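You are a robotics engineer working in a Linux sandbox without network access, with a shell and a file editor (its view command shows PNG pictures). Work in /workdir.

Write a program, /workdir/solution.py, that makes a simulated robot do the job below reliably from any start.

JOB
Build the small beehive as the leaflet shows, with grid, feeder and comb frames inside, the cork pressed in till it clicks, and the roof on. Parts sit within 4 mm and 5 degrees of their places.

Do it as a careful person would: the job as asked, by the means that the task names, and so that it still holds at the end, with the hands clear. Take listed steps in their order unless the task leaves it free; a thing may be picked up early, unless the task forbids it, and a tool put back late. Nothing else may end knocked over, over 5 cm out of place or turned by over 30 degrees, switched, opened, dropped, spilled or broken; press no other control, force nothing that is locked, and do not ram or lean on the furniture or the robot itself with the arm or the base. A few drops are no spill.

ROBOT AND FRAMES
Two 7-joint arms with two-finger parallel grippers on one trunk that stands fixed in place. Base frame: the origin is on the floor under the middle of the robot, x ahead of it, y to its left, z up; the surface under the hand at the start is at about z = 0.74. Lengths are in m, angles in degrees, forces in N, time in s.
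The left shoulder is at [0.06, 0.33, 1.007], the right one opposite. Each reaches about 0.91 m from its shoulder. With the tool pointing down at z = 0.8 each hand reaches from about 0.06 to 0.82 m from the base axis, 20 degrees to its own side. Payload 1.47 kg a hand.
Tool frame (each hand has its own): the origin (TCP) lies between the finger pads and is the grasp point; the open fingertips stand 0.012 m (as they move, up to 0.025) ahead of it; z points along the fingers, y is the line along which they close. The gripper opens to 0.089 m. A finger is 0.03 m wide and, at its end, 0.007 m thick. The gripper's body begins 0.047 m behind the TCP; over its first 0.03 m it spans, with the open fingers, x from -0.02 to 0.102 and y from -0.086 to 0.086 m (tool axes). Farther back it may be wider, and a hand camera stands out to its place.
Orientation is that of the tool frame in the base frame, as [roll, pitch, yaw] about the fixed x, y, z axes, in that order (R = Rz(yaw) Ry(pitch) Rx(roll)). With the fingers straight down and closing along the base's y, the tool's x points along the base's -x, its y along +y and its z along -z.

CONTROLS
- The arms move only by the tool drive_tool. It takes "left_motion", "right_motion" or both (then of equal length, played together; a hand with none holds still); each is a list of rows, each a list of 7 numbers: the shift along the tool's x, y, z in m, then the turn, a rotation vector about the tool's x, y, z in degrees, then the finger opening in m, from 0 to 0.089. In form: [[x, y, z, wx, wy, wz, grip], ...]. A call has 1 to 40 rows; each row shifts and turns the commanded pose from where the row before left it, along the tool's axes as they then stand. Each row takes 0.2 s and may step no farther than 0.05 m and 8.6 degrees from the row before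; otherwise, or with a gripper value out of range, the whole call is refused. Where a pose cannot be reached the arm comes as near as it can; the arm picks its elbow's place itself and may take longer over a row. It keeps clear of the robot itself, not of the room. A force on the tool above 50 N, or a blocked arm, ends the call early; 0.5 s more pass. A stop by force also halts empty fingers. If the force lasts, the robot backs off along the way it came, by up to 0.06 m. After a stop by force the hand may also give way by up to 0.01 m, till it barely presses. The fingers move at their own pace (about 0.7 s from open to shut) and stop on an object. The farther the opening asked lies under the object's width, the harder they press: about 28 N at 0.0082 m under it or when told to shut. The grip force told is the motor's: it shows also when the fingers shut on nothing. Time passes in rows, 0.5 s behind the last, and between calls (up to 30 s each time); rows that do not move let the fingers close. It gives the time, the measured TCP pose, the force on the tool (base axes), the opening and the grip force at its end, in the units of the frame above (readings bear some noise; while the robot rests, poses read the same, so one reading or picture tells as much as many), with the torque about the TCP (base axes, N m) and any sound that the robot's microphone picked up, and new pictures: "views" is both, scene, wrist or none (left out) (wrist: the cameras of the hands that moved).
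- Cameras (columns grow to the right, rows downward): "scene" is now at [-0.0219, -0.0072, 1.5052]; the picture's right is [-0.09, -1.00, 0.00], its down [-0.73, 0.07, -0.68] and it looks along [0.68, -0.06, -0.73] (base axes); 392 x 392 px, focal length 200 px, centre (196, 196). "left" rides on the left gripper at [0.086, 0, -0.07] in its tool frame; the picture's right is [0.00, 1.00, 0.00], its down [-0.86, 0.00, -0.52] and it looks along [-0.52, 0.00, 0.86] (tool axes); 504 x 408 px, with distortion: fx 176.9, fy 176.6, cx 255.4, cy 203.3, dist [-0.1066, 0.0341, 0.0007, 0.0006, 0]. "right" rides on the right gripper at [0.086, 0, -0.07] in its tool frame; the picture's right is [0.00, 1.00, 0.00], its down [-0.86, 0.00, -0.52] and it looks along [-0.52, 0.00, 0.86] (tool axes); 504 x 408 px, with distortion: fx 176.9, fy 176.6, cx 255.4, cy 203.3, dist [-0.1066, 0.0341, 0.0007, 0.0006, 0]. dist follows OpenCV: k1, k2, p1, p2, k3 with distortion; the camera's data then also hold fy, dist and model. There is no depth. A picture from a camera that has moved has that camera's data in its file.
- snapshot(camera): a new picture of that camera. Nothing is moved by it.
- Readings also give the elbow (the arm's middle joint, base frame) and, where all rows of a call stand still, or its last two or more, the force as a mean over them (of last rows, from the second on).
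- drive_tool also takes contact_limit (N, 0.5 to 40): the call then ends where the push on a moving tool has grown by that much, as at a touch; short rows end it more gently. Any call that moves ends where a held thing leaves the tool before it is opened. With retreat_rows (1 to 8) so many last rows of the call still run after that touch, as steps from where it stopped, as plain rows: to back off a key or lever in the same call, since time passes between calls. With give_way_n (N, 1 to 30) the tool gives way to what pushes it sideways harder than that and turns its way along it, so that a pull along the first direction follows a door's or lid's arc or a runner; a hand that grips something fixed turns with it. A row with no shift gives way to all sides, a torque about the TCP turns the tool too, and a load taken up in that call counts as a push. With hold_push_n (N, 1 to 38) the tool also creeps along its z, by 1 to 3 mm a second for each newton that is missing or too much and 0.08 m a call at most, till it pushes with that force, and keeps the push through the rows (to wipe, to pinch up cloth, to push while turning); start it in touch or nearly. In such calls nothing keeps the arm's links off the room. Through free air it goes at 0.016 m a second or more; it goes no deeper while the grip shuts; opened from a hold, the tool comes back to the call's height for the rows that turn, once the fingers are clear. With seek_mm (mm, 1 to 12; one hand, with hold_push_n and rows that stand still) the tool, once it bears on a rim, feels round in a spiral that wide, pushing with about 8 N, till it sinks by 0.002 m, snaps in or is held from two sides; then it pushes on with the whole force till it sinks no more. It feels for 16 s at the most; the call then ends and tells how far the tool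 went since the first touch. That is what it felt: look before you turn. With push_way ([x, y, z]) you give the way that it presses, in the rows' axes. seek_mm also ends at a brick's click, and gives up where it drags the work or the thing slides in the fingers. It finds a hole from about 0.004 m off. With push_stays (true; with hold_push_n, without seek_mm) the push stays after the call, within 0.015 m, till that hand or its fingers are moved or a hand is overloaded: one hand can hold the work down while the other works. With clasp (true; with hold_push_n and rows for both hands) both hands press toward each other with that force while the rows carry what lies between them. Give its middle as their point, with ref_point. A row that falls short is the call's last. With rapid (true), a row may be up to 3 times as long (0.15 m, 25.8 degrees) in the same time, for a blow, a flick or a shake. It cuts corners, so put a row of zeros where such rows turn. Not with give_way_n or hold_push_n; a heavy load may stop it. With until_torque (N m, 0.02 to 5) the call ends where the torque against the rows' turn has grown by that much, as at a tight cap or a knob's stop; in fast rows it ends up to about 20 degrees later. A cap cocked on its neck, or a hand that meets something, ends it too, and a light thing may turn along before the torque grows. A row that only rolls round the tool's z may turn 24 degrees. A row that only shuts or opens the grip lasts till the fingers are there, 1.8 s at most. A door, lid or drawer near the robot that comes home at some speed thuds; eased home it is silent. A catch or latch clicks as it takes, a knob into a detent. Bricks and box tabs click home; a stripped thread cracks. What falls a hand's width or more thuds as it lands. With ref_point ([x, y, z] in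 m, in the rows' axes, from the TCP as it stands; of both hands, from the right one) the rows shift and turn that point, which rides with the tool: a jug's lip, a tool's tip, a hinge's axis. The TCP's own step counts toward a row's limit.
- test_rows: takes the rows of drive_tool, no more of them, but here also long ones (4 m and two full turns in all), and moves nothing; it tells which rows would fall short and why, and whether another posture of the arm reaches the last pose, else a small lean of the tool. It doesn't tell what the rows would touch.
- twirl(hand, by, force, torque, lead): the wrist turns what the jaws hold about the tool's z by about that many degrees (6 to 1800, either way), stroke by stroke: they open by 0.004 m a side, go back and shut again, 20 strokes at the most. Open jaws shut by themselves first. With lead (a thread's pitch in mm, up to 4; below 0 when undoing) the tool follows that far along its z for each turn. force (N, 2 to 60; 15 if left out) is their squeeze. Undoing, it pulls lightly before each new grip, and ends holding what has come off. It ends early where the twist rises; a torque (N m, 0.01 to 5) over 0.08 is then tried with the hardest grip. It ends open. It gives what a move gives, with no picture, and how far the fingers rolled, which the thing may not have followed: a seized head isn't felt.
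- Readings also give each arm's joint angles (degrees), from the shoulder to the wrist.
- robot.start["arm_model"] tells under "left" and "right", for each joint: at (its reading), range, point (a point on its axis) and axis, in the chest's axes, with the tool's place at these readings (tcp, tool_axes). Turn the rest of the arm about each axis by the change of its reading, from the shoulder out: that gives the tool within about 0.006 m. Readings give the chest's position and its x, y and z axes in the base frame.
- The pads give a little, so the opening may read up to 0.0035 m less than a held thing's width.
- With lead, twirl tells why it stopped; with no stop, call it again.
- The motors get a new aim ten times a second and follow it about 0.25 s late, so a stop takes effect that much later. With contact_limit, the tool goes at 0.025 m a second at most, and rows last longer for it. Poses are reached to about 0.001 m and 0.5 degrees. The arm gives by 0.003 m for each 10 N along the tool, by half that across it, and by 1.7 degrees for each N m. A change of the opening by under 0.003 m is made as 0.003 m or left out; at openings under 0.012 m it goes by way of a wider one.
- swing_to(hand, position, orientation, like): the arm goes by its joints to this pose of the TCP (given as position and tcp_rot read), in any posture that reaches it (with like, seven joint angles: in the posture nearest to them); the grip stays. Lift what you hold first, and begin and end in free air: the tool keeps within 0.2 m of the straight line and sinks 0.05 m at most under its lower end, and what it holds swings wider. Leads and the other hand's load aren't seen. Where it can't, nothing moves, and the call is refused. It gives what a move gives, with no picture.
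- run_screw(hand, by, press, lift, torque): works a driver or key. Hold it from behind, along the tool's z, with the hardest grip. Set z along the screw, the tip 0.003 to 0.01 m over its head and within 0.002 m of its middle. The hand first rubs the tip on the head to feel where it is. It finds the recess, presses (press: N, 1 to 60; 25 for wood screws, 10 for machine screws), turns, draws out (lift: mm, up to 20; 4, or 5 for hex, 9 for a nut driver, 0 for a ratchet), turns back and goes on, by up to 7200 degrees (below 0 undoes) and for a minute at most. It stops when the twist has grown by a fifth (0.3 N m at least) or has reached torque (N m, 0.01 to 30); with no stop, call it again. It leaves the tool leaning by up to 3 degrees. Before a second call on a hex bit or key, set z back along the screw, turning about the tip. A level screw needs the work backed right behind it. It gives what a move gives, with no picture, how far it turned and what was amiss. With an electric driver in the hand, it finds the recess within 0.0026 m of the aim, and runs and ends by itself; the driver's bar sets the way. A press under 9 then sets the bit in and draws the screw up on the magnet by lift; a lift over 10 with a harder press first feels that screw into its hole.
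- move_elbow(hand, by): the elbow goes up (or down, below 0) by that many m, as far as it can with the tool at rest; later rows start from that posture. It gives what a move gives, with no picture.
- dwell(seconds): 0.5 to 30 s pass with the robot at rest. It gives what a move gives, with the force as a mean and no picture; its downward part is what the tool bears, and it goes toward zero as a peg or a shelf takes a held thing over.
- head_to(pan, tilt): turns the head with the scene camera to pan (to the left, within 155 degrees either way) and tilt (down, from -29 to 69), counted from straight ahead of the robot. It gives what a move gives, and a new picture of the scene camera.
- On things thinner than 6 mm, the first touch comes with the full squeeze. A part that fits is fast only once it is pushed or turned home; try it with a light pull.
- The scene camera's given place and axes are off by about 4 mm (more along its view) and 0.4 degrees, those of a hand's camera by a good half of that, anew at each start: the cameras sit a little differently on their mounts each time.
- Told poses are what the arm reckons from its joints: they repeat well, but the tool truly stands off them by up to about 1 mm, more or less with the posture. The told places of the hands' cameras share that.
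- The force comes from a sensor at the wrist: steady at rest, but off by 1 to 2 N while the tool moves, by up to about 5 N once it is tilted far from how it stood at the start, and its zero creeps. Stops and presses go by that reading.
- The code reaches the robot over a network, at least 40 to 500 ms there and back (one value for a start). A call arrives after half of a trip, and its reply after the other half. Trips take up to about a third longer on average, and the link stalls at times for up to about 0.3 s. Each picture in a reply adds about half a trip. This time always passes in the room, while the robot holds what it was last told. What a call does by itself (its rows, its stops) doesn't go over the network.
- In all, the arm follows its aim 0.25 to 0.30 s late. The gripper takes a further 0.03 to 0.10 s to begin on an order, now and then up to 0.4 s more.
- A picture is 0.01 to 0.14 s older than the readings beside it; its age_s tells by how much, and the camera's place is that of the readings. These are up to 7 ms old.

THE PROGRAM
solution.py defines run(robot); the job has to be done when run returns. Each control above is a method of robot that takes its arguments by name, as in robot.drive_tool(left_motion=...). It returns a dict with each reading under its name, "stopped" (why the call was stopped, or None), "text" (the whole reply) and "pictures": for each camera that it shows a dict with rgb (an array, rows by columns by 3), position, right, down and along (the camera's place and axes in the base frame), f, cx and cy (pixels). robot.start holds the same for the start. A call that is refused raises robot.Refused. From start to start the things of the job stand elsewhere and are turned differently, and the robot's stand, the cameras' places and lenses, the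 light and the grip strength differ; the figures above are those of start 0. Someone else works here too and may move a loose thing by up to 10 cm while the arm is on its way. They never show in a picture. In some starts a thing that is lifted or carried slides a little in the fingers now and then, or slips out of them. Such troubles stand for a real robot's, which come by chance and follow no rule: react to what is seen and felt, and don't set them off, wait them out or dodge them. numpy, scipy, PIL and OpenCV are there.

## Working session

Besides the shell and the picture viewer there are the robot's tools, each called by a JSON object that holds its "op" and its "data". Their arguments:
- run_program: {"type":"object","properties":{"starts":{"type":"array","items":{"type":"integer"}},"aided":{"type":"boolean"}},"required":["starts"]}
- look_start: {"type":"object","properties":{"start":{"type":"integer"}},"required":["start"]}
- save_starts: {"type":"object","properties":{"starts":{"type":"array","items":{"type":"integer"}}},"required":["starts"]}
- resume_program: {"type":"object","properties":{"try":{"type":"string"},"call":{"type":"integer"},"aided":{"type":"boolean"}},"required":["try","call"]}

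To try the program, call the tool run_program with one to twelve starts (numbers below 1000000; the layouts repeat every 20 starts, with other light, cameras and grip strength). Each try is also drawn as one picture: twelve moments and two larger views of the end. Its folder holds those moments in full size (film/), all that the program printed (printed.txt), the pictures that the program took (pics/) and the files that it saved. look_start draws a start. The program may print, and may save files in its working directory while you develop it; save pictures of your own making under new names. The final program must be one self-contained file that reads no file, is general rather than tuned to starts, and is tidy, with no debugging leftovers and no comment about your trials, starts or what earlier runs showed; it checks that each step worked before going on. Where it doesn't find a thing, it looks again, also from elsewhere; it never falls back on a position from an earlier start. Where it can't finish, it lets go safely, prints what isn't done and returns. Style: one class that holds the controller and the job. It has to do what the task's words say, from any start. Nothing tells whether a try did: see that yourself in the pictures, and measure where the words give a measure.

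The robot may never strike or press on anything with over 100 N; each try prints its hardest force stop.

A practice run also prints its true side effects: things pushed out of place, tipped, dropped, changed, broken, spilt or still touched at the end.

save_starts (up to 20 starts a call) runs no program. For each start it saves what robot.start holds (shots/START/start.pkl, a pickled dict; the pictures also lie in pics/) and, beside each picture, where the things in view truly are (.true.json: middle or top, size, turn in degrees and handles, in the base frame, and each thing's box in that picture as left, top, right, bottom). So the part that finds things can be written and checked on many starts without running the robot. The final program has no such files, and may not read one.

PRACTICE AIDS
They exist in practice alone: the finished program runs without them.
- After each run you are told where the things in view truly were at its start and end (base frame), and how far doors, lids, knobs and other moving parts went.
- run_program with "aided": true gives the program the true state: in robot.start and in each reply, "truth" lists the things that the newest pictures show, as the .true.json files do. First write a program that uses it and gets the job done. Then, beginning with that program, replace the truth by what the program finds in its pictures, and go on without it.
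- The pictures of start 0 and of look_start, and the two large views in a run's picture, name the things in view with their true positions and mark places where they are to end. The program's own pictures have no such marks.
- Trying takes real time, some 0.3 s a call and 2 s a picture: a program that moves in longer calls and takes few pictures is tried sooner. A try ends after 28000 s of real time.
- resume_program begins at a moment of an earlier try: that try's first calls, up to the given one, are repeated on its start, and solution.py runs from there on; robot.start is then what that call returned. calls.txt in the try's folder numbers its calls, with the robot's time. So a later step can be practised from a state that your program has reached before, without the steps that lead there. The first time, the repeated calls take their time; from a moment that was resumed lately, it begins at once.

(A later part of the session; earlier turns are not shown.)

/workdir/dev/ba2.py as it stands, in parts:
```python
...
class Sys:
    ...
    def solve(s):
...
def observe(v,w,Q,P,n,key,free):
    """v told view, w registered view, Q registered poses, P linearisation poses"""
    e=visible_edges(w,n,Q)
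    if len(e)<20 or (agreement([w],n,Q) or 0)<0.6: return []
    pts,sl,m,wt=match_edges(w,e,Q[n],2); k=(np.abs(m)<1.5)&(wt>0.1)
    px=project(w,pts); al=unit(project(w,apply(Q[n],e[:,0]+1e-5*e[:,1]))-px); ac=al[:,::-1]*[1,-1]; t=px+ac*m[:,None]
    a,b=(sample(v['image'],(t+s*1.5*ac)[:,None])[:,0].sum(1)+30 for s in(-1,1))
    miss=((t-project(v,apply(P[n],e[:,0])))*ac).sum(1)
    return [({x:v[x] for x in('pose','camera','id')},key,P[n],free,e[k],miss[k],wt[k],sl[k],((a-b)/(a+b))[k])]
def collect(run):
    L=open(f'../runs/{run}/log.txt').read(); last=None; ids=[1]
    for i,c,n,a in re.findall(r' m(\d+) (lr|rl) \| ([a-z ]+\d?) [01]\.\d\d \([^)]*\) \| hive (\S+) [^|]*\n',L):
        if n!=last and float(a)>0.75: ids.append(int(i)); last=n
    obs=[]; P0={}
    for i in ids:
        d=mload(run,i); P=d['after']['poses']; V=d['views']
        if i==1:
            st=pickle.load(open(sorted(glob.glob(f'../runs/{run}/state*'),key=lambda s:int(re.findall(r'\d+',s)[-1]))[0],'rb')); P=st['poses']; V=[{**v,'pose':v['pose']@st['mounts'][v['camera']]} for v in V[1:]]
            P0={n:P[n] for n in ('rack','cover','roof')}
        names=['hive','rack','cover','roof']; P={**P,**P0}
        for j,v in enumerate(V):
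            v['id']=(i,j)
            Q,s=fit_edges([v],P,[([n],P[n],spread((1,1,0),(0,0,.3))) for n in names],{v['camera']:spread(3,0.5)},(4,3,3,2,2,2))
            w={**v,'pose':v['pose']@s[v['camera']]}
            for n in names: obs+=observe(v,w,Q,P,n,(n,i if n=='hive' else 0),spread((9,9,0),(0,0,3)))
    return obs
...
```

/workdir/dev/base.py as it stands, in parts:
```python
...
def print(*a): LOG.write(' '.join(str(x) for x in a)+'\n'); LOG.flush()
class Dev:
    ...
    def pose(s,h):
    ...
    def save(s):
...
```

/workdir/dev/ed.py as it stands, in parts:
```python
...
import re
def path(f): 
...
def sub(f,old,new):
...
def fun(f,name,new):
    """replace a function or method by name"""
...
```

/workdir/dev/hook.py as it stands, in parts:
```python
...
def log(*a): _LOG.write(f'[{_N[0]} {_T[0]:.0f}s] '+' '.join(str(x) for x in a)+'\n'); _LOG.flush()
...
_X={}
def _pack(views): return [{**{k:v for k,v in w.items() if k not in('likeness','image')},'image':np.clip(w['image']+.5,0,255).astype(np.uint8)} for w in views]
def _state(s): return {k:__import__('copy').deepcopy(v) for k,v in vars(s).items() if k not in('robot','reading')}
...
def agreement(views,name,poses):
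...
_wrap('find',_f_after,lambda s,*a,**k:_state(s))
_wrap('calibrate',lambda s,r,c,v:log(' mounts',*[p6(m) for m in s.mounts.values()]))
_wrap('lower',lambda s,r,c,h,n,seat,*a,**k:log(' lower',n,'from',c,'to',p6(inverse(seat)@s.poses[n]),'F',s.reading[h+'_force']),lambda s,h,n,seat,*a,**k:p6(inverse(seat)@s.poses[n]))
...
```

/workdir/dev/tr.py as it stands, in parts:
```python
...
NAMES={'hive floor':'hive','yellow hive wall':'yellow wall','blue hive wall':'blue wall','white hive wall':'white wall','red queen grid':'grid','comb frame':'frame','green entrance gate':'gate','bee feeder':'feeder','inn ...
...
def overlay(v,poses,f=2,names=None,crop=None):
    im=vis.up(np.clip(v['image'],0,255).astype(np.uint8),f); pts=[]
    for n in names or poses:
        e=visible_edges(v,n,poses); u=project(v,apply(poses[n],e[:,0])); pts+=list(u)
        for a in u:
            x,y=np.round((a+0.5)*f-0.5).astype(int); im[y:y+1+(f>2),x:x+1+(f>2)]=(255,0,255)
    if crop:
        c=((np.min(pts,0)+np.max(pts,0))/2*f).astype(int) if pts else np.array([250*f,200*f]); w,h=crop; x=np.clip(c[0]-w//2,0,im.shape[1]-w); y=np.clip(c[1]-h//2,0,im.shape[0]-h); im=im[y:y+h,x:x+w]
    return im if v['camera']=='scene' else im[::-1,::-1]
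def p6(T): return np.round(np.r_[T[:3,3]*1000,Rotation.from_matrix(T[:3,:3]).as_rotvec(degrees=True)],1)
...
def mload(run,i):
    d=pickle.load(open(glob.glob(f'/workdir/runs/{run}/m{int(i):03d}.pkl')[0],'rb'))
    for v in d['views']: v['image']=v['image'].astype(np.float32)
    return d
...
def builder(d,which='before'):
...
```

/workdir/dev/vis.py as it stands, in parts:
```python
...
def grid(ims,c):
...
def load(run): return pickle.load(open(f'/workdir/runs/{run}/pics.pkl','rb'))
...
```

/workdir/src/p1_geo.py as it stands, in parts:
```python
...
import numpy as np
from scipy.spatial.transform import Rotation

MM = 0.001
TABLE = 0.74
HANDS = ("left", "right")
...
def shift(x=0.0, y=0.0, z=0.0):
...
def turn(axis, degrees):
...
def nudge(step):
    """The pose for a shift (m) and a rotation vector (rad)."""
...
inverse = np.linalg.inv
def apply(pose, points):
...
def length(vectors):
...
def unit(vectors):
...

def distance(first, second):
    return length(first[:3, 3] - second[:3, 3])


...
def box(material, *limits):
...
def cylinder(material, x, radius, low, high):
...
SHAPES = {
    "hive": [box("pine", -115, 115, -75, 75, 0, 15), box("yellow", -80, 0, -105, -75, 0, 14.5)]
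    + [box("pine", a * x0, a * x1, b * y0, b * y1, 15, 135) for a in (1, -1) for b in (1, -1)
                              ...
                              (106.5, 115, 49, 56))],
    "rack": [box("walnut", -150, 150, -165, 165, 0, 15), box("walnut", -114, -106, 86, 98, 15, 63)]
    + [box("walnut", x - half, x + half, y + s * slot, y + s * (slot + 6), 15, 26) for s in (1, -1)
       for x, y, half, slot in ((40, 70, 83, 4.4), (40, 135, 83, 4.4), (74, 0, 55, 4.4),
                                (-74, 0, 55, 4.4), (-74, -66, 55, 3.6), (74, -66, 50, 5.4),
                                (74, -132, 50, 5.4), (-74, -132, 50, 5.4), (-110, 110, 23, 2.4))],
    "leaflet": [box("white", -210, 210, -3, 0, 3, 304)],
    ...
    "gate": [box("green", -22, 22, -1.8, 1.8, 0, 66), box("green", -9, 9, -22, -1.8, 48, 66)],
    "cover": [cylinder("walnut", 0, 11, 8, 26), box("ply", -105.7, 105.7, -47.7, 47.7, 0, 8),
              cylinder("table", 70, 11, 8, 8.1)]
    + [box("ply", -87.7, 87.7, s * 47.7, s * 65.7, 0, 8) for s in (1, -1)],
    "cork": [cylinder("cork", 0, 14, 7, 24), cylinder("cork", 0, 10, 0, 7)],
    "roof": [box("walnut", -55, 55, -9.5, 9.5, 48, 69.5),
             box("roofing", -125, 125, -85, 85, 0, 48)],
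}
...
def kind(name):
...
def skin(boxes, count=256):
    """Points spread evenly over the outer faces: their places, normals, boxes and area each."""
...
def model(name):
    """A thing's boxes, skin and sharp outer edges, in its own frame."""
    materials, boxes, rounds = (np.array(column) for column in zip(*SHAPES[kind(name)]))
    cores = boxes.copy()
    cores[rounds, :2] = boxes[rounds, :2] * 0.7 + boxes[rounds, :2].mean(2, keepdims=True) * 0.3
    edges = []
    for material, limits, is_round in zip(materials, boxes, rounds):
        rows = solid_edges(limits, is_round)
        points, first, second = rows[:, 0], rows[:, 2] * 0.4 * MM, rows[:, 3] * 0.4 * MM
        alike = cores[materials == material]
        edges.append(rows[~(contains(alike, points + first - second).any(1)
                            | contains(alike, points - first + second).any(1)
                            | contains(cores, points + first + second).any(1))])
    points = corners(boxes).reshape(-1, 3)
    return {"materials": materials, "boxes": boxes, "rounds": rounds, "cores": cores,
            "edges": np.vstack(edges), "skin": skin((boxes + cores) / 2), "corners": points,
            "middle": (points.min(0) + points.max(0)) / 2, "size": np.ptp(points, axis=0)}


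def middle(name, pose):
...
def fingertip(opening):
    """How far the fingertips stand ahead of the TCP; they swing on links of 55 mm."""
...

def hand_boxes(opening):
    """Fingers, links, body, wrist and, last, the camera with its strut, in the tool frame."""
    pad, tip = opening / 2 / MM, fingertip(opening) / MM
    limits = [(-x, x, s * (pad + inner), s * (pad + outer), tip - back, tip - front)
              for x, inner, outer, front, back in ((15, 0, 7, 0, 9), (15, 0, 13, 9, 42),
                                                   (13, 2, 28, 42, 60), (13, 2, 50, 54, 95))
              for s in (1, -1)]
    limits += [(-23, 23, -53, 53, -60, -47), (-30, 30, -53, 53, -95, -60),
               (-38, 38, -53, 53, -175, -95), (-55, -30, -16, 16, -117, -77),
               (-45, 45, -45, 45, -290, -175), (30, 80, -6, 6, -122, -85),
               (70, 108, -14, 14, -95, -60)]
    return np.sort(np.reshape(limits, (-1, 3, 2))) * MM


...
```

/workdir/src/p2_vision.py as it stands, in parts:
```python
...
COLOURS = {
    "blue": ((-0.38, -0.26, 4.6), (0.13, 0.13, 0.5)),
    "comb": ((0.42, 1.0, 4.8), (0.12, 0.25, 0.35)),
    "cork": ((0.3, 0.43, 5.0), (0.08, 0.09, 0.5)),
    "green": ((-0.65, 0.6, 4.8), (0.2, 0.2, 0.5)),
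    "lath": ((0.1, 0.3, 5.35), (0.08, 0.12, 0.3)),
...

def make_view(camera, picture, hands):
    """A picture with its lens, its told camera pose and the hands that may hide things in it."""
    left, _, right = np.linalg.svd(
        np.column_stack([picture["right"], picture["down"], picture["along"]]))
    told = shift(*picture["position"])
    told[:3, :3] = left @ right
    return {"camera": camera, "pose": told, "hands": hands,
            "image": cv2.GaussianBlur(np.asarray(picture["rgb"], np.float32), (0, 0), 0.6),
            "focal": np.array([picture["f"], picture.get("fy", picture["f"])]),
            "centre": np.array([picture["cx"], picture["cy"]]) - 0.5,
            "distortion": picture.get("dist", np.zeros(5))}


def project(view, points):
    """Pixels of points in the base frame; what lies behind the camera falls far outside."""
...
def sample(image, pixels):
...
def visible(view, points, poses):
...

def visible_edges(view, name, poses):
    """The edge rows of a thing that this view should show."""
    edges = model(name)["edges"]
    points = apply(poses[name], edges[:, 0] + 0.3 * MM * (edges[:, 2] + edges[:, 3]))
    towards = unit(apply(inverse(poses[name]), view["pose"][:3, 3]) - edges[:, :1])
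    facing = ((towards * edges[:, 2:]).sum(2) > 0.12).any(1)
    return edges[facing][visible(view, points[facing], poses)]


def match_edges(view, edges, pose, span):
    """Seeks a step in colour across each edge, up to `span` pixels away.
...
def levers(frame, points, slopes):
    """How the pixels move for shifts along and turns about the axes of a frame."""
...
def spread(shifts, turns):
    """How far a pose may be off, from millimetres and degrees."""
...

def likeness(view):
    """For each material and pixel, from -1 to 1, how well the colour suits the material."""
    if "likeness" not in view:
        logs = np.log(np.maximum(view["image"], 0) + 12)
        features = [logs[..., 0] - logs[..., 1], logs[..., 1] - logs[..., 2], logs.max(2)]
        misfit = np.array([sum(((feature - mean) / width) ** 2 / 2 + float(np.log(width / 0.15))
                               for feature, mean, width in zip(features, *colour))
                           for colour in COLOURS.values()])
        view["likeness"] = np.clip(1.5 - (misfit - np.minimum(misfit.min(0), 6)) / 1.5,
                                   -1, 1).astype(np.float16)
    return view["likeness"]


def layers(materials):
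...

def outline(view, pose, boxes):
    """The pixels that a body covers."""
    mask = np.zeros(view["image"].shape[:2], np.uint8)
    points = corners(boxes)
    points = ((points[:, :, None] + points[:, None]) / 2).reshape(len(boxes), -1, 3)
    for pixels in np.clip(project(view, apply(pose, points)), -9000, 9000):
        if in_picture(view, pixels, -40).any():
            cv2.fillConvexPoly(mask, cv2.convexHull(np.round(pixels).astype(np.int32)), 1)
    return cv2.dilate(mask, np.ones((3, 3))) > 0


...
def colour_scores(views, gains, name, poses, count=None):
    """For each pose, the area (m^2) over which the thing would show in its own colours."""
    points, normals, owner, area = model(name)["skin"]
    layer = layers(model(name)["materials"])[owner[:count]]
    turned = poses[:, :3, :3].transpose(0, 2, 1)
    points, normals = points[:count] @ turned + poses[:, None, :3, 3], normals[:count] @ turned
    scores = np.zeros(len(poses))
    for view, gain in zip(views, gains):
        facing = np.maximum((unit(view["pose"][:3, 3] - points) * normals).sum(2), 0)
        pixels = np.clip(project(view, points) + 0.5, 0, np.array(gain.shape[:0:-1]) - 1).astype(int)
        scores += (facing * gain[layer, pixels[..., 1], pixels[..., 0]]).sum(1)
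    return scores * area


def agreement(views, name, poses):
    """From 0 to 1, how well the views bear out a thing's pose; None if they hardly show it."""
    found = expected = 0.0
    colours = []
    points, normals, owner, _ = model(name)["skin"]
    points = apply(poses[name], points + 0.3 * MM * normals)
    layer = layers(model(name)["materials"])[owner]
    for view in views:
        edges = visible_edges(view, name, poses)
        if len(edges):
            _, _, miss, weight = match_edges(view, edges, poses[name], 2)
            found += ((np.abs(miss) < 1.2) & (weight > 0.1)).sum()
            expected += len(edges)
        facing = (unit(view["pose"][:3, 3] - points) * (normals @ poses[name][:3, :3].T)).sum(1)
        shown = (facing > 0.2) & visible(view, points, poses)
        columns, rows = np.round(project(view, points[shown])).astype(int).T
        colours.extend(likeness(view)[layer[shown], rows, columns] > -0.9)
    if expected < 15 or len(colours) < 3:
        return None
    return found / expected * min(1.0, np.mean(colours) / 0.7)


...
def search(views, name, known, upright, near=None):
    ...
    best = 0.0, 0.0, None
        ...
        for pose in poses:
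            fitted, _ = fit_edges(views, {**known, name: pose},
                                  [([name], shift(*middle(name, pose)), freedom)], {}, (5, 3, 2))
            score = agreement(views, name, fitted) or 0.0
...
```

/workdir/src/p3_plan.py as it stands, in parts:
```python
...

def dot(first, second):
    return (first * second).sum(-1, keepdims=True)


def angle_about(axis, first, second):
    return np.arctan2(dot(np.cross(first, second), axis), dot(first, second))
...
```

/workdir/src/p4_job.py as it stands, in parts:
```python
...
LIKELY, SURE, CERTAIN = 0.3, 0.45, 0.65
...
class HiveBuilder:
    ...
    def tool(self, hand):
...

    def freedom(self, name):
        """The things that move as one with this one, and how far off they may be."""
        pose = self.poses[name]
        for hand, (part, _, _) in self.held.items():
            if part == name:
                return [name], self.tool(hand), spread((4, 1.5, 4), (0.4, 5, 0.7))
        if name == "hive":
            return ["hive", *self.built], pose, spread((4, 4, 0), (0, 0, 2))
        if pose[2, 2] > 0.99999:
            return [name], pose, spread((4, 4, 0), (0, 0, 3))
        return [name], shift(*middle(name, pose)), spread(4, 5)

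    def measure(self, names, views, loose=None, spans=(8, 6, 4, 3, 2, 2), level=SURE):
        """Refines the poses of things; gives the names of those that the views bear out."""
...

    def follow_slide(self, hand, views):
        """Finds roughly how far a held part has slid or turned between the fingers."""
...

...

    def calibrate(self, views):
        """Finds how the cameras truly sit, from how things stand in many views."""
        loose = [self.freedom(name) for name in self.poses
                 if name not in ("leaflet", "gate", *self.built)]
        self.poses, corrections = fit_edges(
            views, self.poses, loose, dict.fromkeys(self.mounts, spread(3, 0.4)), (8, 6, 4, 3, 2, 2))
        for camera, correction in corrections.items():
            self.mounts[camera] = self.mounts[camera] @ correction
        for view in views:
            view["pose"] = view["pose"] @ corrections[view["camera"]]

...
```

View /workdir/view/a.png

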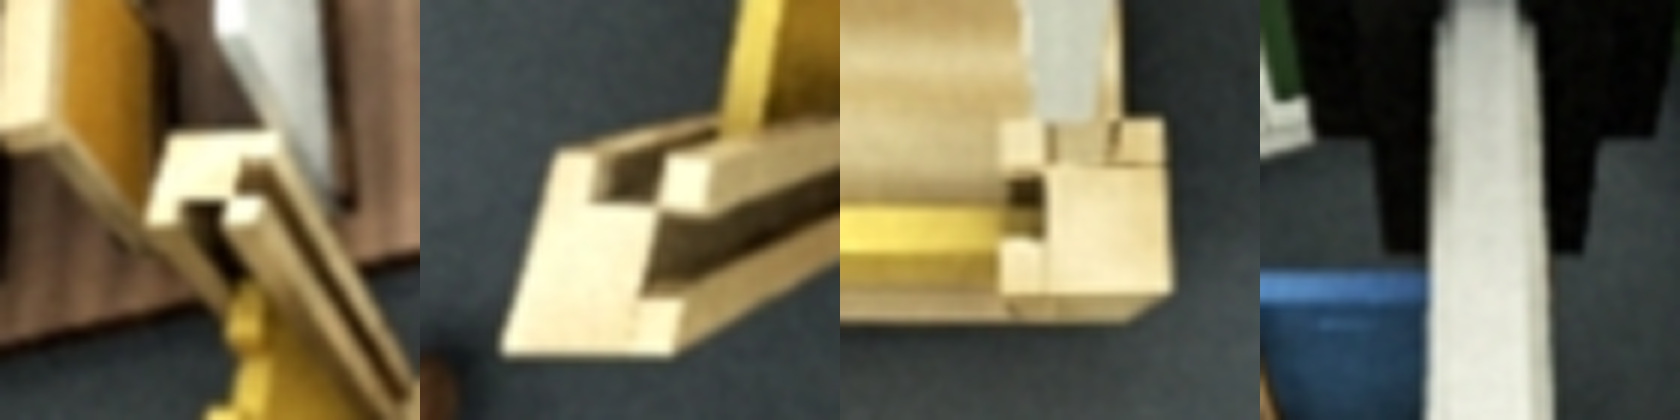

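```bash
cd /workdir && cp -r src dev/src_bak2 && cd dev && cat > e6.py <<'E'
from ed import *
sub(1,'''box("pine", -115, 115, -75, 75, 0, 15), box("yellow", -80, 0, -105, -75, 0, 14.5)]''','''box("pine", -115, 115, -75, 75, 3, 15), box("yellow", -80, 0, -105, -75, 3, 14.5)]''')
sub(1,'''    "cover": [cylinder("walnut", 0, 11, 8, 26), box("ply", -105.7, 105.7, -47.7, 47.7, 0, 8),
              cylinder("table", 70, 11, 8, 8.1)]
    + [box("ply", -87.7, 87.7, s * 47.7, s * 65.7, 0, 8) for s in (1, -1)],''','''    "cover": [cylinder("walnut", 0, 11, 6, 24), box("ply", -106, 106, -48, 48, 0, 6),
              cylinder("table", 70, 11, 6, 6.1)]
    + [box("ply", -88, 88, s * 48, s * 66, 0, 6) for s in (1, -1)],''')
sub(1,'''            "edges": np.vstack(edges), "skin": skin((boxes + cores) / 2), "corners": points,
''','''            "edges": np.vstack(edges), "edge materials": materials.repeat([*map(len, edges)]),
            "skin": skin((boxes + cores) / 2), "corners": points,
''')
fun(2,'visible_edges','''
def visible_edges(view, name, poses):
    """The numbers of a thing's edge points that this view should show."""
    edges = model(name)["edges"]
    points = apply(poses[name], edges[:, 0] + 0.3 * MM * (edges[:, 2] + edges[:, 3]))
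    towards = unit(apply(inverse(poses[name]), view["pose"][:3, 3]) - edges[:, :1])
    facing = np.flatnonzero(((towards * edges[:, 2:]).sum(2) > 0.12).any(1))
    return facing[visible(view, points[facing], poses)]
''')
fun(2,'match_edges','''
def colour_steps(view, name, pose, shown, span):
    """Seeks steps in colour across a thing's edges, up to `span` pixels away.

    Gives the edge points, how their pixels move across the edge as they move and, for every half
    pixel, the exact distance and the weight of a step there.  A step counts less where edges
    crowd, and where its inner side is not of the thing's colour.
    """
    edges = model(name)["edges"][shown] @ pose[:3, :3].T
    points = edges[:, 0] + pose[:3, 3]
    pixels = project(view, points)
    motion = (project(view, points[:, None] + 1e-5 * np.eye(3)) - pixels[:, None]) / 1e-5
    along = unit(np.einsum("ni,nij->nj", edges[:, 1], motion))
    across = along[:, ::-1] * [1, -1]
    slopes = np.einsum("nij,nj->ni", motion, across)
    offsets = np.arange(-span - 1, span + 1.1, 0.5)
    lines = pixels[:, None] + offsets[:, None] * across[:, None]
    profile = sum(sample(view["image"], lines + side * along[:, None]) for side in (-1, 0, 1)) / 3
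    steps = length(profile[:, 2:] - profile[:, :-2])
    before, step, after = steps[:, :-2], steps[:, 1:-1], steps[:, 2:]
    refined = np.clip((before - after) / np.minimum(before - 2 * step + after, -1e-6) / 4, -0.5, 0.5)
    outward = across * np.sign(dot(slopes, edges[:, 2] + edges[:, 3]))
    suits = lookup(likeness(view), layers(model(name)["edge materials"][shown])[:, None],
                   lines[:, 2:-2] - 1.5 * outward[:, None]) > -0.9
    crowd = np.exp(-cdist(pixels, pixels, "sqeuclidean").clip(0, 200) / 8).sum(1, keepdims=True)
    weights = np.clip((step - 6) / 24, 0, 1) * (step > before) * (step >= after)
    return points, slopes, offsets[2:-2] + refined, weights * np.where(suits, 2, 0.7) / crowd
''')
fun(2,'fit_edges','''
def best_leap(rows, weights, state, group):
    """The state that brings most edges onto steps, from many random moves of one group."""
    random, centre = np.random.default_rng(len(rows)), weights.shape[1] // 2
    states = np.tile(state, (120, 1))
    states[1:, 6 * group:6 * group + 6] += random.normal(size=(119, 6)) * random.gamma(2, 0.6, (119, 1))
    apart = np.subtract.outer(*[np.arange(weights.shape[1]) / 2] * 2)
    trust = weights.max(1) + 1e-3
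    solver = np.linalg.solve(rows.T * trust @ rows + np.eye(len(state)), rows.T * trust)

    def at_edges(table):
        moves = np.rint(2 * (states - state) @ rows.T).astype(int)
        return table[np.arange(len(rows)), np.clip(centre + moves, 0, 2 * centre)]

    for blur in (2, 1.2, 0.7):
        near = np.exp(-(apart / blur) ** 2 / 2)
        pull = weights @ (near * apart) / (weights @ near + 0.1 * trust[:, None])
        for _ in range(4):
            states = (states @ rows.T + at_edges(pull)) @ solver.T
    return states[np.argmax(at_edges(weights @ near).sum(1) - 4 * np.log1p(states ** 2).sum(1))]


def fit_edges(views, poses, loose, spans):
    """Moves things and views until the things' edges lie on those in the views.

    `loose` lists (members, frame, spread): names of things and numbers of views that move as
    one, and how far they may be off along and about the axes of that frame, or else each of its
    own.  Each span is one round; wide ones look for the best match.  Returns the new views and
    poses, and each group's move.
    """
    names = [name for name in poses if any(name in group[0] for group in loose)]
    spreads = np.concatenate([group[2] for group in loose])
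    state, shown = np.zeros(len(spreads)), {}

    def moved():
        now = {**poses, **{number: view["pose"] for number, view in enumerate(views)}}
        moves = [nudge(step) for step in (state * spreads).reshape(-1, 6)]
        for (members, frame, _), move in zip(loose, moves):
            for member in members:
                about = now[member] if frame is None else frame
                now[member] = about @ move @ inverse(about) @ now[member]
        return [{**view, "pose": now.pop(number)} for number, view in enumerate(views)], now, moves

    for round_number, span in enumerate(spans):
        (posed, now, _), found = moved(), []
        for (number, view), name in itertools.product(enumerate(posed), names):
            if round_number % 3 == 0 or spans[round_number - 1] >= WIDE_SPAN:
                shown[number, name] = visible_edges(view, name, now)
            if len(shown[number, name]):
                points, slopes, *steps = colour_steps(view, name, now[name], shown[number, name], span)
                rows = np.zeros((len(points), len(loose), 6))
                for group, (members, frame, _) in enumerate(loose):
                    sign = (name in members) - (number in members)
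                    if sign:
                        rows[:, group] = sign * levers(view["pose"] if frame is None else frame,
                                                       points, slopes)
                found.append((rows.reshape(len(points), -1) * spreads, *steps))
        if not found:
            break
        rows, misses, weights = (np.vstack(column) for column in zip(*found))
        if span >= WIDE_SPAN:
            state = best_leap(rows, weights, state, 0)
            continue
        best = np.arange(len(rows)), (weights * np.exp(-(misses / span) ** 2)).argmax(1)
        wanted = misses[best] + rows @ state
        for scale in (span / 2, span / 3, span / 5, span / 5):
            weighted = rows.T * weights[best] / (1 + ((wanted - rows @ state) / scale) ** 2)
            state = np.linalg.solve(weighted @ rows + np.eye(len(state)), weighted @ wanted)
    return moved()
''')
sub(2,'''def outline(view, pose, boxes):''','''def lookup(table, layer, pixels):
    """The entries of a stack of pictures at the nearest pixels."""
    pixels = np.clip(pixels + 0.5, 0, np.array(table.shape[:0:-1]) - 1).astype(int)
    return table[layer, pixels[..., 1], pixels[..., 0]]


def outline(view, pose, boxes):''')
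sub(2,'''        pixels = np.clip(project(view, points) + 0.5, 0, np.array(gain.shape[:0:-1]) - 1).astype(int)
        scores += (facing * gain[layer, pixels[..., 1], pixels[..., 0]]).sum(1)''','''        scores += (facing * lookup(gain, layer, project(view, points))).sum(1)''')
sub(2,'''            _, _, miss, weight = match_edges(view, edges, poses[name], 2)
            found += ((np.abs(miss) < 1.2) & (weight > 0.1)).sum()''','''            _, _, misses, weights = colour_steps(view, name, poses[name], edges, 1)
            found += ((np.abs(misses) < 1.1) & (weights > 0.03)).any(1).sum()''')
sub(2,'''        columns, rows = np.round(project(view, points[shown])).astype(int).T
        colours.extend(likeness(view)[layer[shown], rows, columns] > -0.9)''','''        colours.extend(lookup(likeness(view), layer, project(view, points))[shown] > -0.9)''')
sub(2,'''            fitted, _ = fit_edges(views, {**known, name: pose},
                                  [([name], shift(*middle(name, pose)), freedom)], {}, (5, 3, 2))''','''            _, fitted, _ = fit_edges(views, {**known, name: pose},
                                     [([name], shift(*middle(name, pose)), freedom)], (5, 3, 2))''')
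sub(2,'''

def make_view(''','''WIDE_SPAN = 10


def make_view(''')
fun(2,'likeness','''
def likeness(image):
    """For each material and pixel, from -1 to 1, how well the colour suits the material."""
    logs = np.log(np.maximum(image, 0) + 12)
    features = [logs[..., 0] - logs[..., 1], logs[..., 1] - logs[..., 2], logs.max(2)]
    misfit = np.array([sum(((feature - mean) / width) ** 2 / 2 + float(np.log(width / 0.15))
                           for feature, mean, width in zip(features, *colour))
                       for colour in COLOURS.values()])
    return np.clip(1.5 - (misfit - np.minimum(misfit.min(0), 6)) / 1.5, -1, 1).astype(np.float16)
''')
p=path(2); s=open(p).read().replace('likeness(view)','view["likeness"]'); open(p,'w').write(s)
sub(2,'''    return {"camera": camera, "pose": told, "hands": hands,
            "image": cv2.GaussianBlur(np.asarray(picture["rgb"], np.float32), (0, 0), 0.6),
''','''    image = cv2.GaussianBlur(np.asarray(picture["rgb"], np.float32), (0, 0), 0.6)
    return {"camera": camera, "pose": told, "hands": hands, "image": image,
            "likeness": likeness(image),
''')
sub(1,'from scipy.spatial.transform','from scipy.spatial.distance import cdist\nfrom scipy.spatial.transform')
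fun(3,'dot','')
sub(1,'def distance(','''def dot(first, second):
    return (first * second).sum(-1, keepdims=True)


def distance(''')
sub('tr.py',"e=visible_edges(v,n,poses); u=","e=model(n)['edges'][visible_edges(v,n,poses)]; u=")
sub('tr.py',"v['image']=v['image'].astype(np.float32)","v['image']=v['image'].astype(np.float32); v['likeness']=likeness(v['image'])")
sub('ba2.py','''    e=visible_edges(w,n,Q)
''','''    ix=visible_edges(w,n,Q); e=model(n)['edges'][ix]
''')
sub('ba2.py',"pts,sl,m,wt=match_edges(w,e,Q[n],2);","pts,sl,m,wt=colour_steps(w,n,Q[n],ix,2); bb=np.arange(len(e)),(wt*np.exp(-(m/2)**2)).argmax(1); m=m[bb]; wt=wt[bb];")
sub('ba2.py',"""Q,s=fit_edges([v],P,[([n],P[n],spread((1,1,0),(0,0,.3))) for n in names],{v['camera']:spread(3,0.5)},(4,3,3,2,2,2))
            w={**v,'pose':v['pose']@s[v['camera']]}""","""(w,),Q,_=fit_edges([v],P,[([0],None,spread(3,0.5))]+[([n],P[n],spread((1,1,0),(0,0,.3))) for n in names],(10,3,2,2,2))""")
E
PYTHONPATH=. python3 e6.py && export OMP_NUM_THREADS=1 OPENBLAS_NUM_THREADS=1 && time python3 ba2.py 012_start1 012_start2 012_start8 2>&1 | cut -c1-700
```

```text
{'dims': 0} rms 0.673 med 0.342
  012_start1 l [-0.8 -1.5  0.5 -0.2  0.1 -0.1] [0. 0. 0.] [0.] r [-1.4 -0.1  1.4 -0.1  0.1 -0.1] [0. 0. 0.] [0.]
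  012_start2 l [-0.1  0.5 -1.3  0.1  0.   0.1] [0. 0. 0.] [0.] r [-0.5  0.7 -0.4  0.1  0.   0.1] [0. 0. 0.] [0.]
  012_start8 l [-1.4 -0.7  1.5 -0.1  0.1 -0.1] [0. 0. 0.] [0.] r [-1.4 -1.3  0.6 -0.1  0.2 -0.1] [0. 0. 0.] [0.]
{'dims': 0, 'bright': 1} rms 0.671 med 0.340
  012_start1 l [-0.8 -1.4  0.5 -0.2  0.1 -0.1] [0. 0. 0.] [0.11] r [-1.4 -0.1  1.4 -0.1  0.1 -0.1] [0. 0. 0.] [-0.11]
  012_start2 l [-0.1  0.4 -1.5  0.1  0.1  0.1] [0. 0. 0.] [0.42] r [-0.4  0.7 -0.4  0.1  0.   0.1] [0. 0. 0.] [0.05]
  012_start8 l [-1.5 -0.7  1.6 -0.1  0.1 -0.1] [0. 0. 0.] [-0.01] r [-1.4 -1.2  0.7 -0.1  0.2 -0.1] [0. 0. 0.] [-0.1]
{'dims': 0, 'base': (3, 3, 3)} rms 0.543 med 0.248
  012_start1 l [-1.  -1.7  1.9 -0.2  0.1 -0.2] [-0.8 -0.4  1.3] [0.] r [-1.3 -0.8  1.6  0.   0.1 -0.2] [0.8 0.4 1.2] [0.]
  012_start2 l [ 1.1  0.1 -1.7  0.  -0.1  0.2] [0.7 1.1 0. ] [0.] r [ 0.1 -0.   0.9  0.1 -0.   0.2] [-0.7 -0.7  1.8] [0.]
  012_start8 l [-1.1 -0.9  1.9 -0.1  0.1 -0.2] [-0.9 -0.8  0.9] [0.] r [-1.2 -0.8  1.6 -0.   0.1 -0.2] [0.4 0.2 0.8] [0.]
{'dims': 1} rms 0.590 med 0.290
  012_start1 l [-1.1 -2.2  1.9 -0.2  0.1 -0.1] [0. 0. 0.] [0.] r [-1.  -1.1  2.2 -0.   0.1 -0. ] [0. 0. 0.] [0.]
  012_start2 l [-0.7  0.2  0.4  0.2  0.1  0.1] [0. 0. 0.] [0.] r [-1.  -0.3  0.9  0.1  0.1  0.1] [0. 0. 0.] [0.]
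  012_start8 l [-1.4 -1.4  2.2 -0.1  0.1 -0.1] [0. 0. 0.] [0.] r [-0.9 -2.3  1.7 -0.1  0.1 -0.1] [0. 0. 0.] [0.]
{'dims': 1, 'base': (3, 3, 3), 'bright': 1} rms 0.488 med 0.191
  012_start1 l [-1.2 -1.6  2.2 -0.2  0.2 -0.2] [-0.9 -0.5  0.6] [0.25] r [-1.2 -1.   1.9 -0.   0.1 -0.2] [0.8 0.4 0.4] [0.06]
  012_start2 l [ 1.1 -0.2 -0.2  0.  -0.1  0.3] [ 0.7  0.5 -0.2] [0.55] r [ 0.2  0.4  0.7  0.1 -0.   0.2] [-0.6 -0.3 -0.1] [0.19]
  012_start8 l [-1.2 -0.4  1.7 -0.1  0.2 -0.2] [-0.9 -1.  -0.5] [0.2] r [-1.3 -0.5  1.9  0.   0.2 -0.2] [ 0.5  0.3 -0.1] [-0.02]
{'dims': 1, 'base': (3, 3, 3), 'bright': 1, 'noise': (0.3, 0.05)} rms 0.415 med 0.159
  012_start1 l [-1.3 -1.5  2.  -0.2  0.2 -0.2] [-0.9 -0.4  0.5] [0.28] r [-1.1 -1.5  1.9 -0.1  0.1 -0.2] [0.8 0.2 0.7] [0.08]
  012_start2 l [ 1.4 -0.3  0.1  0.  -0.1  0.3] [1.3 0.6 0. ] [0.52] r [-0.3  0.4  2.2  0.1 -0.   0.2] [-1.2 -0.4  1.1] [0.12]
  012_start8 l [-1.1 -0.5  1.9 -0.1  0.1 -0.2] [-0.9 -1.  -0.3] [0.2] r [-1.2 -0.7  2.  -0.   0.1 -0.2] [ 0.5  0.3 -0. ] [-0.02]
cover r24+:-0.1 x88+:-0.0 x106+:-0.0 y48+:-0.1 y66+:-0.0 z6+:-0.4 z24+:-0.2
hive x-80-:-0.4 x0+:-0.3 x89-:-0.0 x96-:0.0 x97.5+:-0.2 x106.5-:0.0 x115+:-0.1 y-105-:-0.2 y49-:-0.0 y56-:0.0 y57.5+:-0.1 y66.5-:-0.0 y75+:-0.1 z3-:-0.4 z14.5+:-0.9 z15+:-1.0 z135+:-0.9
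rack x-150-:-0.7 x150+:-0.5 y-165-:-0.5 y-143.4-:-0.5 y-137.4+:0.6 y-77.4-:-1.0 y-75.6-:-0.2 y-71.4+:0.5 y-10.4-:-0.2 y-4.4+:-0.5 y4.4-:-0.4 y10.4+:0.0 y59.6-:-0.0 y65.6+:-0.7 y74.4-:-0.5 y80.4+:-0.4 y124.6-:-0.2 y130.6+:-0.6 y139.4-:-0.6 y145.4+:-0.1 y165+:-0.5 z15+:-1.4 z26+:-0.4
roof x125+:-0.5 y9.5+:-0.8 y85+:-0.3 z48+:-1.0 z69.5+:-1.7
real	0m15.433s
user	0m14.962s
sys	0m0.343s
```

```bash
cd /workdir/dev && cat > e7.py <<'E'
from ed import *
sub(1,'''box("walnut", -150, 150, -165, 165, 0, 15), box("walnut", -114, -106, 86, 98, 15, 63)]
    + [box("walnut", x - half, x + half, y + s * slot, y + s * (slot + 6), 15, 26) for s in (1, -1)
       for x, y, half, slot in ((40, 70, 83, 4.4), (40, 135, 83, 4.4), (74, 0, 55, 4.4),
                                (-74, 0, 55, 4.4), (-74, -66, 55, 3.6), (74, -66, 50, 5.4),
                                (74, -132, 50, 5.4), (-74, -132, 50, 5.4), (-110, 110, 23, 2.4))],''','''box("walnut", -149.5, 149.5, -164.5, 164.5, 0, 15),
             box("walnut", -114, -106, 86, 98, 15, 63)]
    + [box("walnut", x - half, x + half, y + s * slot, y + s * (slot + 5.3), 15, 26) for s in (1, -1)
       for x, y, half, slot in ((40, 70, 83, 4.9), (40, 135, 83, 4.9), (74, 0, 55, 4.9),
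                                (-74, 0, 55, 4.9), (-74, -66, 55, 3.9), (74, -66, 50, 5.4),
                                (74, -132, 50, 5.4), (-74, -132, 50, 5.4), (-110, 110, 23, 2.7))],''')
sub(1,'''box("walnut", -55, 55, -9.5, 9.5, 48, 69.5),
             box("roofing", -125, 125, -85, 85, 0, 48)''','''box("walnut", -55, 55, -9, 9, 48, 69), box("roofing", -124.6, 124.6, -84.7, 84.7, 0, 48)''')
fun(4,'freedom','''
    def freedom(self, name):
        """The things that move as one with this one, and how far off they may be."""
        pose = self.poses[name]
        for hand, (part, _, width) in self.held.items():
            if part == name:
                return [name], pads(self.tool(hand), width), spread((1.5, 0.3, 5), (0.3, 5, 0.4))
        if name == "hive":
            return ["hive", *self.built], pose, spread((4, 4, 0), (0, 0, 2))
        if pose[2, 2] > 0.99999:
            return [name], pose, spread((4, 4, 0), (0, 0, 3))
        return [name], shift(*middle(name, pose)), spread(4, 5)
''')
fun(4,'measure','''
    def measure(self, names, views, loose=None, level=SURE):
        """Refines the poses of things; gives the names of those that the views bear out."""
        loose = loose or [self.freedom(name) for name in names]
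        slack = [([number], None, spread(1.5, 0.2) if number else spread(0.5, 0.1))
                 for number in range(len(views))]
        poses = self.poses
        for group in loose:
            views, poses, _ = fit_edges(views, poses, [group, *slack * (group is loose[0])],
                                        (2 * WIDE_SPAN, WIDE_SPAN, 2))
        views, poses, _ = fit_edges(views, poses, loose + slack, (2, 1.5, 1.5))
        seen = [name for name in names if (agreement(views, name, poses) or 0) > level]
        for name, (group, _, _) in zip(names, loose):
            if name in seen:
                self.poses.update({member: poses[member] for member in group})
        for hand, (name, _, width) in self.held.items():
            self.held[hand] = name, inverse(self.tool(hand)) @ self.poses[name], width
        return seen
''')
fun(4,'follow_slide','')
fun(4,'calibrate','''
    def calibrate(self, views):
        """Finds how the cameras truly sit, from how things stand in many views."""
        loose = [([number for number, view in enumerate(views) if view["camera"] == camera], None,
                  spread(3, 0.4)) for camera in self.mounts]
        loose += [([number], None, spread(0.3, 0.03)) for number in range(len(views))]
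        loose += [self.freedom(name) for name in self.poses if name not in ("leaflet", "gate")]
        views[:], self.poses, moves = fit_edges(views, self.poses, loose, (8, 6, 4, 3, 2, 2))
        self.mounts = {camera: mount @ move for (camera, mount), move in zip(self.mounts.items(), moves)}
''')
sub(1,'''def hand_boxes(''','''def pads(tool, opening):
    """A frame between the finger pads, with its z the way a part would slide under its weight."""
    slope = np.degrees(np.arctan2(tool[2, 0], tool[2, 2]))
    return tool @ shift(z=fingertip(opening) - 0.01) @ turn("y", slope)


def hand_boxes(''')
E
PYTHONPATH=. python3 e7.py && cat > b1.py <<'E'
"""replay the sights of a run with the present vision; compare with truth"""
from tr import *
import tr,re,os
_ag=tr.agreement; S={}
def ag(v,n,p): S[n]=_ag(v,n,p); S['v']=v; return S[n]
tr.agreement=ag
def recal(run):
    st=pickle.load(open(sorted(glob.glob(f'../runs/{run}/state*'),key=lambda s:int(re.findall(r'\d+',s)[-1]))[0],'rb'))
    L=open(f'../runs/{run}/log.txt').read().split('STEP')[0]; i=re.findall(r'find m(\d+)',L)[-1]
    d=mload(run,i); b=builder(d); old=d['before']['mounts']; b.poses=st['poses']; b.mounts=st['mounts']
    V=[{**v,'pose':v['pose']@inverse(old[v['camera']])@b.mounts[v['camera']]} for v in d['views']]
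    t=time.time(); b.calibrate(V); print(run,*[p6(inverse(st['mounts'][c])@b.mounts[c]) for c in HANDS],'total',*[p6(b.mounts[c]) for c in HANDS],round(time.time()-t,1)); return b.mounts
def tru(b,d,n):
    th=d['reading'].get('truth') or []; H=[t for t in th if t['name']=='hive floor']; P=[t for t in th if NAMES.get(t['name'])==kind(n)]
    if not H or not P: return np.full(3,np.nan)
    t=min(P,key=lambda t:length(np.array(t['centre'])-middle(n,b.poses[n])))
    e=(middle(n,b.poses[n])-np.array(t['centre']))-(middle('hive',b.poses['hive'])-np.array(H[0]['centre']))*[1,1,0]
    return e@b.poses[n][:3,:3]/MM
if __name__=='__main__':
  for run in sys.argv[1:]:
    M=recal(run); L=open(f'../runs/{run}/log.txt').read(); last=None; E=[]
    def flush():
        if E: A=np.array(E); print(f'  {last:12s} m{int(A[0,0])} n{len(A)} first',A[0,1:4].round(1),'max',np.nanmax(np.abs(A[:,1:4]),0).round(1),f'@{int(A[np.nanargmax(length(A[:,1:4])+0),0]) if np.isfinite(A[:,1]).any() else 0}','ag',A[:,4:6].min(0).round(2),'inhand',A[0,6:12].round(1),'range',np.ptp(A[:,6:12],axis=0).round(1),f'{A[:,12].mean():.1f}s')
        E.clear()
    for i,c,n,rest in re.findall(r' m(\d+) (lr|rl|ls|rs) \| ([a-z ]+\d?) [01]\.\d\d \([^)]*\) \| hive ([^|\n]*)\n',L):
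        d=mload(run,i); b=builder(d)
        if not b.held: continue
        (h,(nm,ih,w)),=b.held.items()
        if nm!=n: continue
        if n!=last: flush(); ih0=ih; hv=b.poses['hive']; last=n
        else: ih=IH
        if len(E)>=int(os.environ.get('K',12)): continue
        T=hv@inverse(b.poses['hive'])
        for k in ['hive']+b.built: b.poses[k]=T@b.poses[k]
        b.held[h]=n,ih,w; b.poses[n]=b.tool(h)@ih
        V=[{**v,'pose':v['pose']@inverse(b.mounts[v['camera']])@M[v['camera']]} for v in d['views']]
        t=time.time(); b.measure(['hive',n],V,level=0.3); t=time.time()-t
        IH=b.held[h][1]; hv=b.poses['hive']
        E.append([int(i),*tru(b,d,n),S[n] or 0,S['hive'] or 0,*p6(inverse(ih0)@IH),t])
        if os.environ.get('V') and os.environ['V'] in n: print('     ',np.round(E[-1],2),'h',round((b.poses[n][2,3]-TABLE)/MM))
    flush()
E
export OMP_NUM_THREADS=1 OPENBLAS_NUM_THREADS=1; (python3 b1.py 012_start1 > /tmp/o1 2>&1 & python3 b1.py 012_start8 > /tmp/o2 2>&1; wait; cat /tmp/o1 /tmp/o2 | tr -s ' ')
```

```text
012_start1 [-0.1 -0.7 0.7 -0.1 0. -0. ] [-0.2 -0.2 0.3 0. -0. -0. ] total [ 1.9 -1.2 -2.7 -0.2 -0.2 0.2] [1.4 2.3 2.2 0.4 0. 0.4] 2.7
 yellow wall m4 n11 first [0.3 0.8 1.1] max [2.2 1.2 1.1] @14 ag [0.75 0.96] inhand [-0.1 1.4 1.6 -0.5 0. -0.3] range [2.9 1.1 1.1 0.6 0.9 0.2] 0.2s
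 blue wall m18 n10 first [1.4 0.5 1.4] max [2.9 1.9 1.4] @27 ag [0.72 0.94] inhand [-1.1 0.4 1. 0.1 0.8 -0.3] range [2. 2.6 1.3 1.7 1. 0.2] 0.3s
 white wall 1 m31 n7 first [0. 0.5 1. ] max [1.8 0.7 1.7] @33 ag [0.81 0.86] inhand [ 1. 0.5 0.4 0.1 -0.8 -0.3] range [9.9 1. 3.2 1. 8.9 0.3] 0.2s
 white wall 2 m41 n2 first [-0.4 0.4 1.4] max [1. 0.4 1.4] @41 ag [0.86 0.87] inhand [-0.2 -0.4 2. -0.1 -0.8 -0.3] range [0.3 0.1 2.2 0.1 0. 0. ] 0.2s
 grid m46 n3 first [ 0.3 -0.3 1.1] max [0.3 0.3 1.1] @46 ag [0.95 0.9 ] inhand [ 1.7 1.4 0.7 -0.1 -0.5 -0.4] range [1. 0.1 0.9 0.1 0.3 0.1] 0.2s
 feeder m55 n12 first [-2.9 -0.6 0.5] max [7.5 0.6 2.9] @84 ag [0.11 0.77] inhand [ 1.3 -0.2 0.5 -0.1 0.2 -0.2] range [5.9 0.3 5. 0.2 8.9 0.3] 0.3s
012_start8 [-0.2 0.1 0.9 -0. 0. -0. ] [-0.5 -0.1 0.7 -0. 0.1 -0. ] total [-0.3 2.9 -1.4 -0. 0.1 0.1] [ 1.2 1.8 0.2 0.2 -0.1 0.2] 2.8
 yellow wall m4 n2 first [-0.8 -0.4 -0.1] max [0.8 0.4 1.3] @5 ag [0.78 0.91] inhand [ 0.5 1. -15.9 0.1 0.1 -0.2] range [1.5 0.1 1.1 0.1 0.5 0.1] 0.2s
 blue wall m9 n2 first [-0.4 -0.1 -0.2] max [0.4 0.2 0.6] @10 ag [0.85 0.94] inhand [ 4.8 -0.2 -0.5 -0.3 -0.7 -0.2] range [0.7 0.1 0.1 0. 0.3 0. ] 0.2s
 white wall 1 m14 n5 first [-0.2 0.3 0.5] max [0.8 1. 1.7] @16 ag [0.7 0.92] inhand [ 0. 0.1 0.2 -0.1 0.2 -0.2] range [4.3 1.3 1. 0.7 3.8 0.2] 0.2s
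 white wall 2 m22 n12 first [ 0.1 -0.1 1.1] max [1.1 1. 1.4] @24 ag [0.87 0.89] inhand [ 0.2 0.1 1. -0.2 -0.1 -0.1] range [0.7 1.2 0.6 0.8 0.4 0.1] 0.2s
 grid m51 n5 first [ 0.2 -0.3 0.4] max [0.8 0.4 0.8] @57 ag [0.86 0.9 ] inhand [ 0.2 -0.2 0.4 0. -0. -0.1] range [1. 0.1 0.8 0. 0.5 0. ] 0.3s
 feeder m78 n5 first [ 2.7 0.2 -0.3] max [4.4 1.2 0.9] @80 ag [0.18 0.8 ] inhand [ 3.8 0.4 -0.1 -0.2 -2.7 -0.3] range [0.2 0.1 1.3 0.2 0.5 0.1] 0.3s
```

```bash
cd /workdir/dev && python3 - <<'E'
from ed import *
sub('b1.py',"        if os.environ.get('V')","""        for a in os.environ.get('SHOW','').split():
            j,k,f=map(int,a.split(':'))
            if j==int(i): IMS.append(overlay(S['v'][k],b.poses,f,[n],(800,600))); vis.save('a',vis.grid(IMS,min(2,len(IMS))))
        if os.environ.get('V')""")
sub('b1.py',"def recal(run):","IMS=[]\ndef recal(run):")
E
export OMP_NUM_THREADS=1 OPENBLAS_NUM_THREADS=1; V=yellow SHOW="4:0:2 4:1:6 55:0:4 55:1:7" K=11 python3 b1.py 012_start1 | tr -s ' ' | sed -n 2,12p
```

```text
 [ 4. 0.32 0.82 1.08 0.81 0.96 -0.1 1.4 1.6 -0.5 0. -0.3 0.21] h 165
 [ 5. -0.79 -0.12 0.59 0.77 0.96 -0.4 1.2 1.1 -0.7 -0.3 -0.4 0.2 ] h 133
 [ 6. -0.27 -0.66 0.09 0.84 0.96 0.5 1.4 0.6 -0.6 -0.5 -0.3 0.2 ] h 131
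 [ 7. -0.25 -0.51 0.28 0.8 0.97 0.4 1.1 0.6 -0.7 -0.5 -0.4 0.2 ] h 134
 [ 8. 0.19 -0.44 0.25 0.79 0.96 0.4 1. 1.7 -0.7 -0.1 -0.4 0.2 ] h 133
 [ 9. -0.12 -0.32 1.13 0.79 0.97 0.2 1.1 1.3 -0.7 -0.1 -0.4 0.2 ] h 135
 [10. -0.27 -1.15 0.77 0.82 0.97 0.1 1.3 1. -0.5 -0.2 -0.4 0.2 ] h 127
 [11. -0.94 -0.56 0.15 0.86 0.97 0.8 1.3 1.4 -0.5 -0.5 -0.2 0.21] h 134
 [12. -0.84 -0.02 1.11 0.87 0.97 0.9 1.3 1.5 -0.5 -0.4 -0.3 0.21] h 136
 [13. -1.5 -0.79 0.28 0.75 0.97 -0.1 1.7 0.8 -0.4 -0.8 -0.3 0.21] h 81
 [14. -2.19 -0.39 1.03 0.89 0.97 -2. 2.1 1.6 -0.1 0.1 -0.3 0.17] h 16
```

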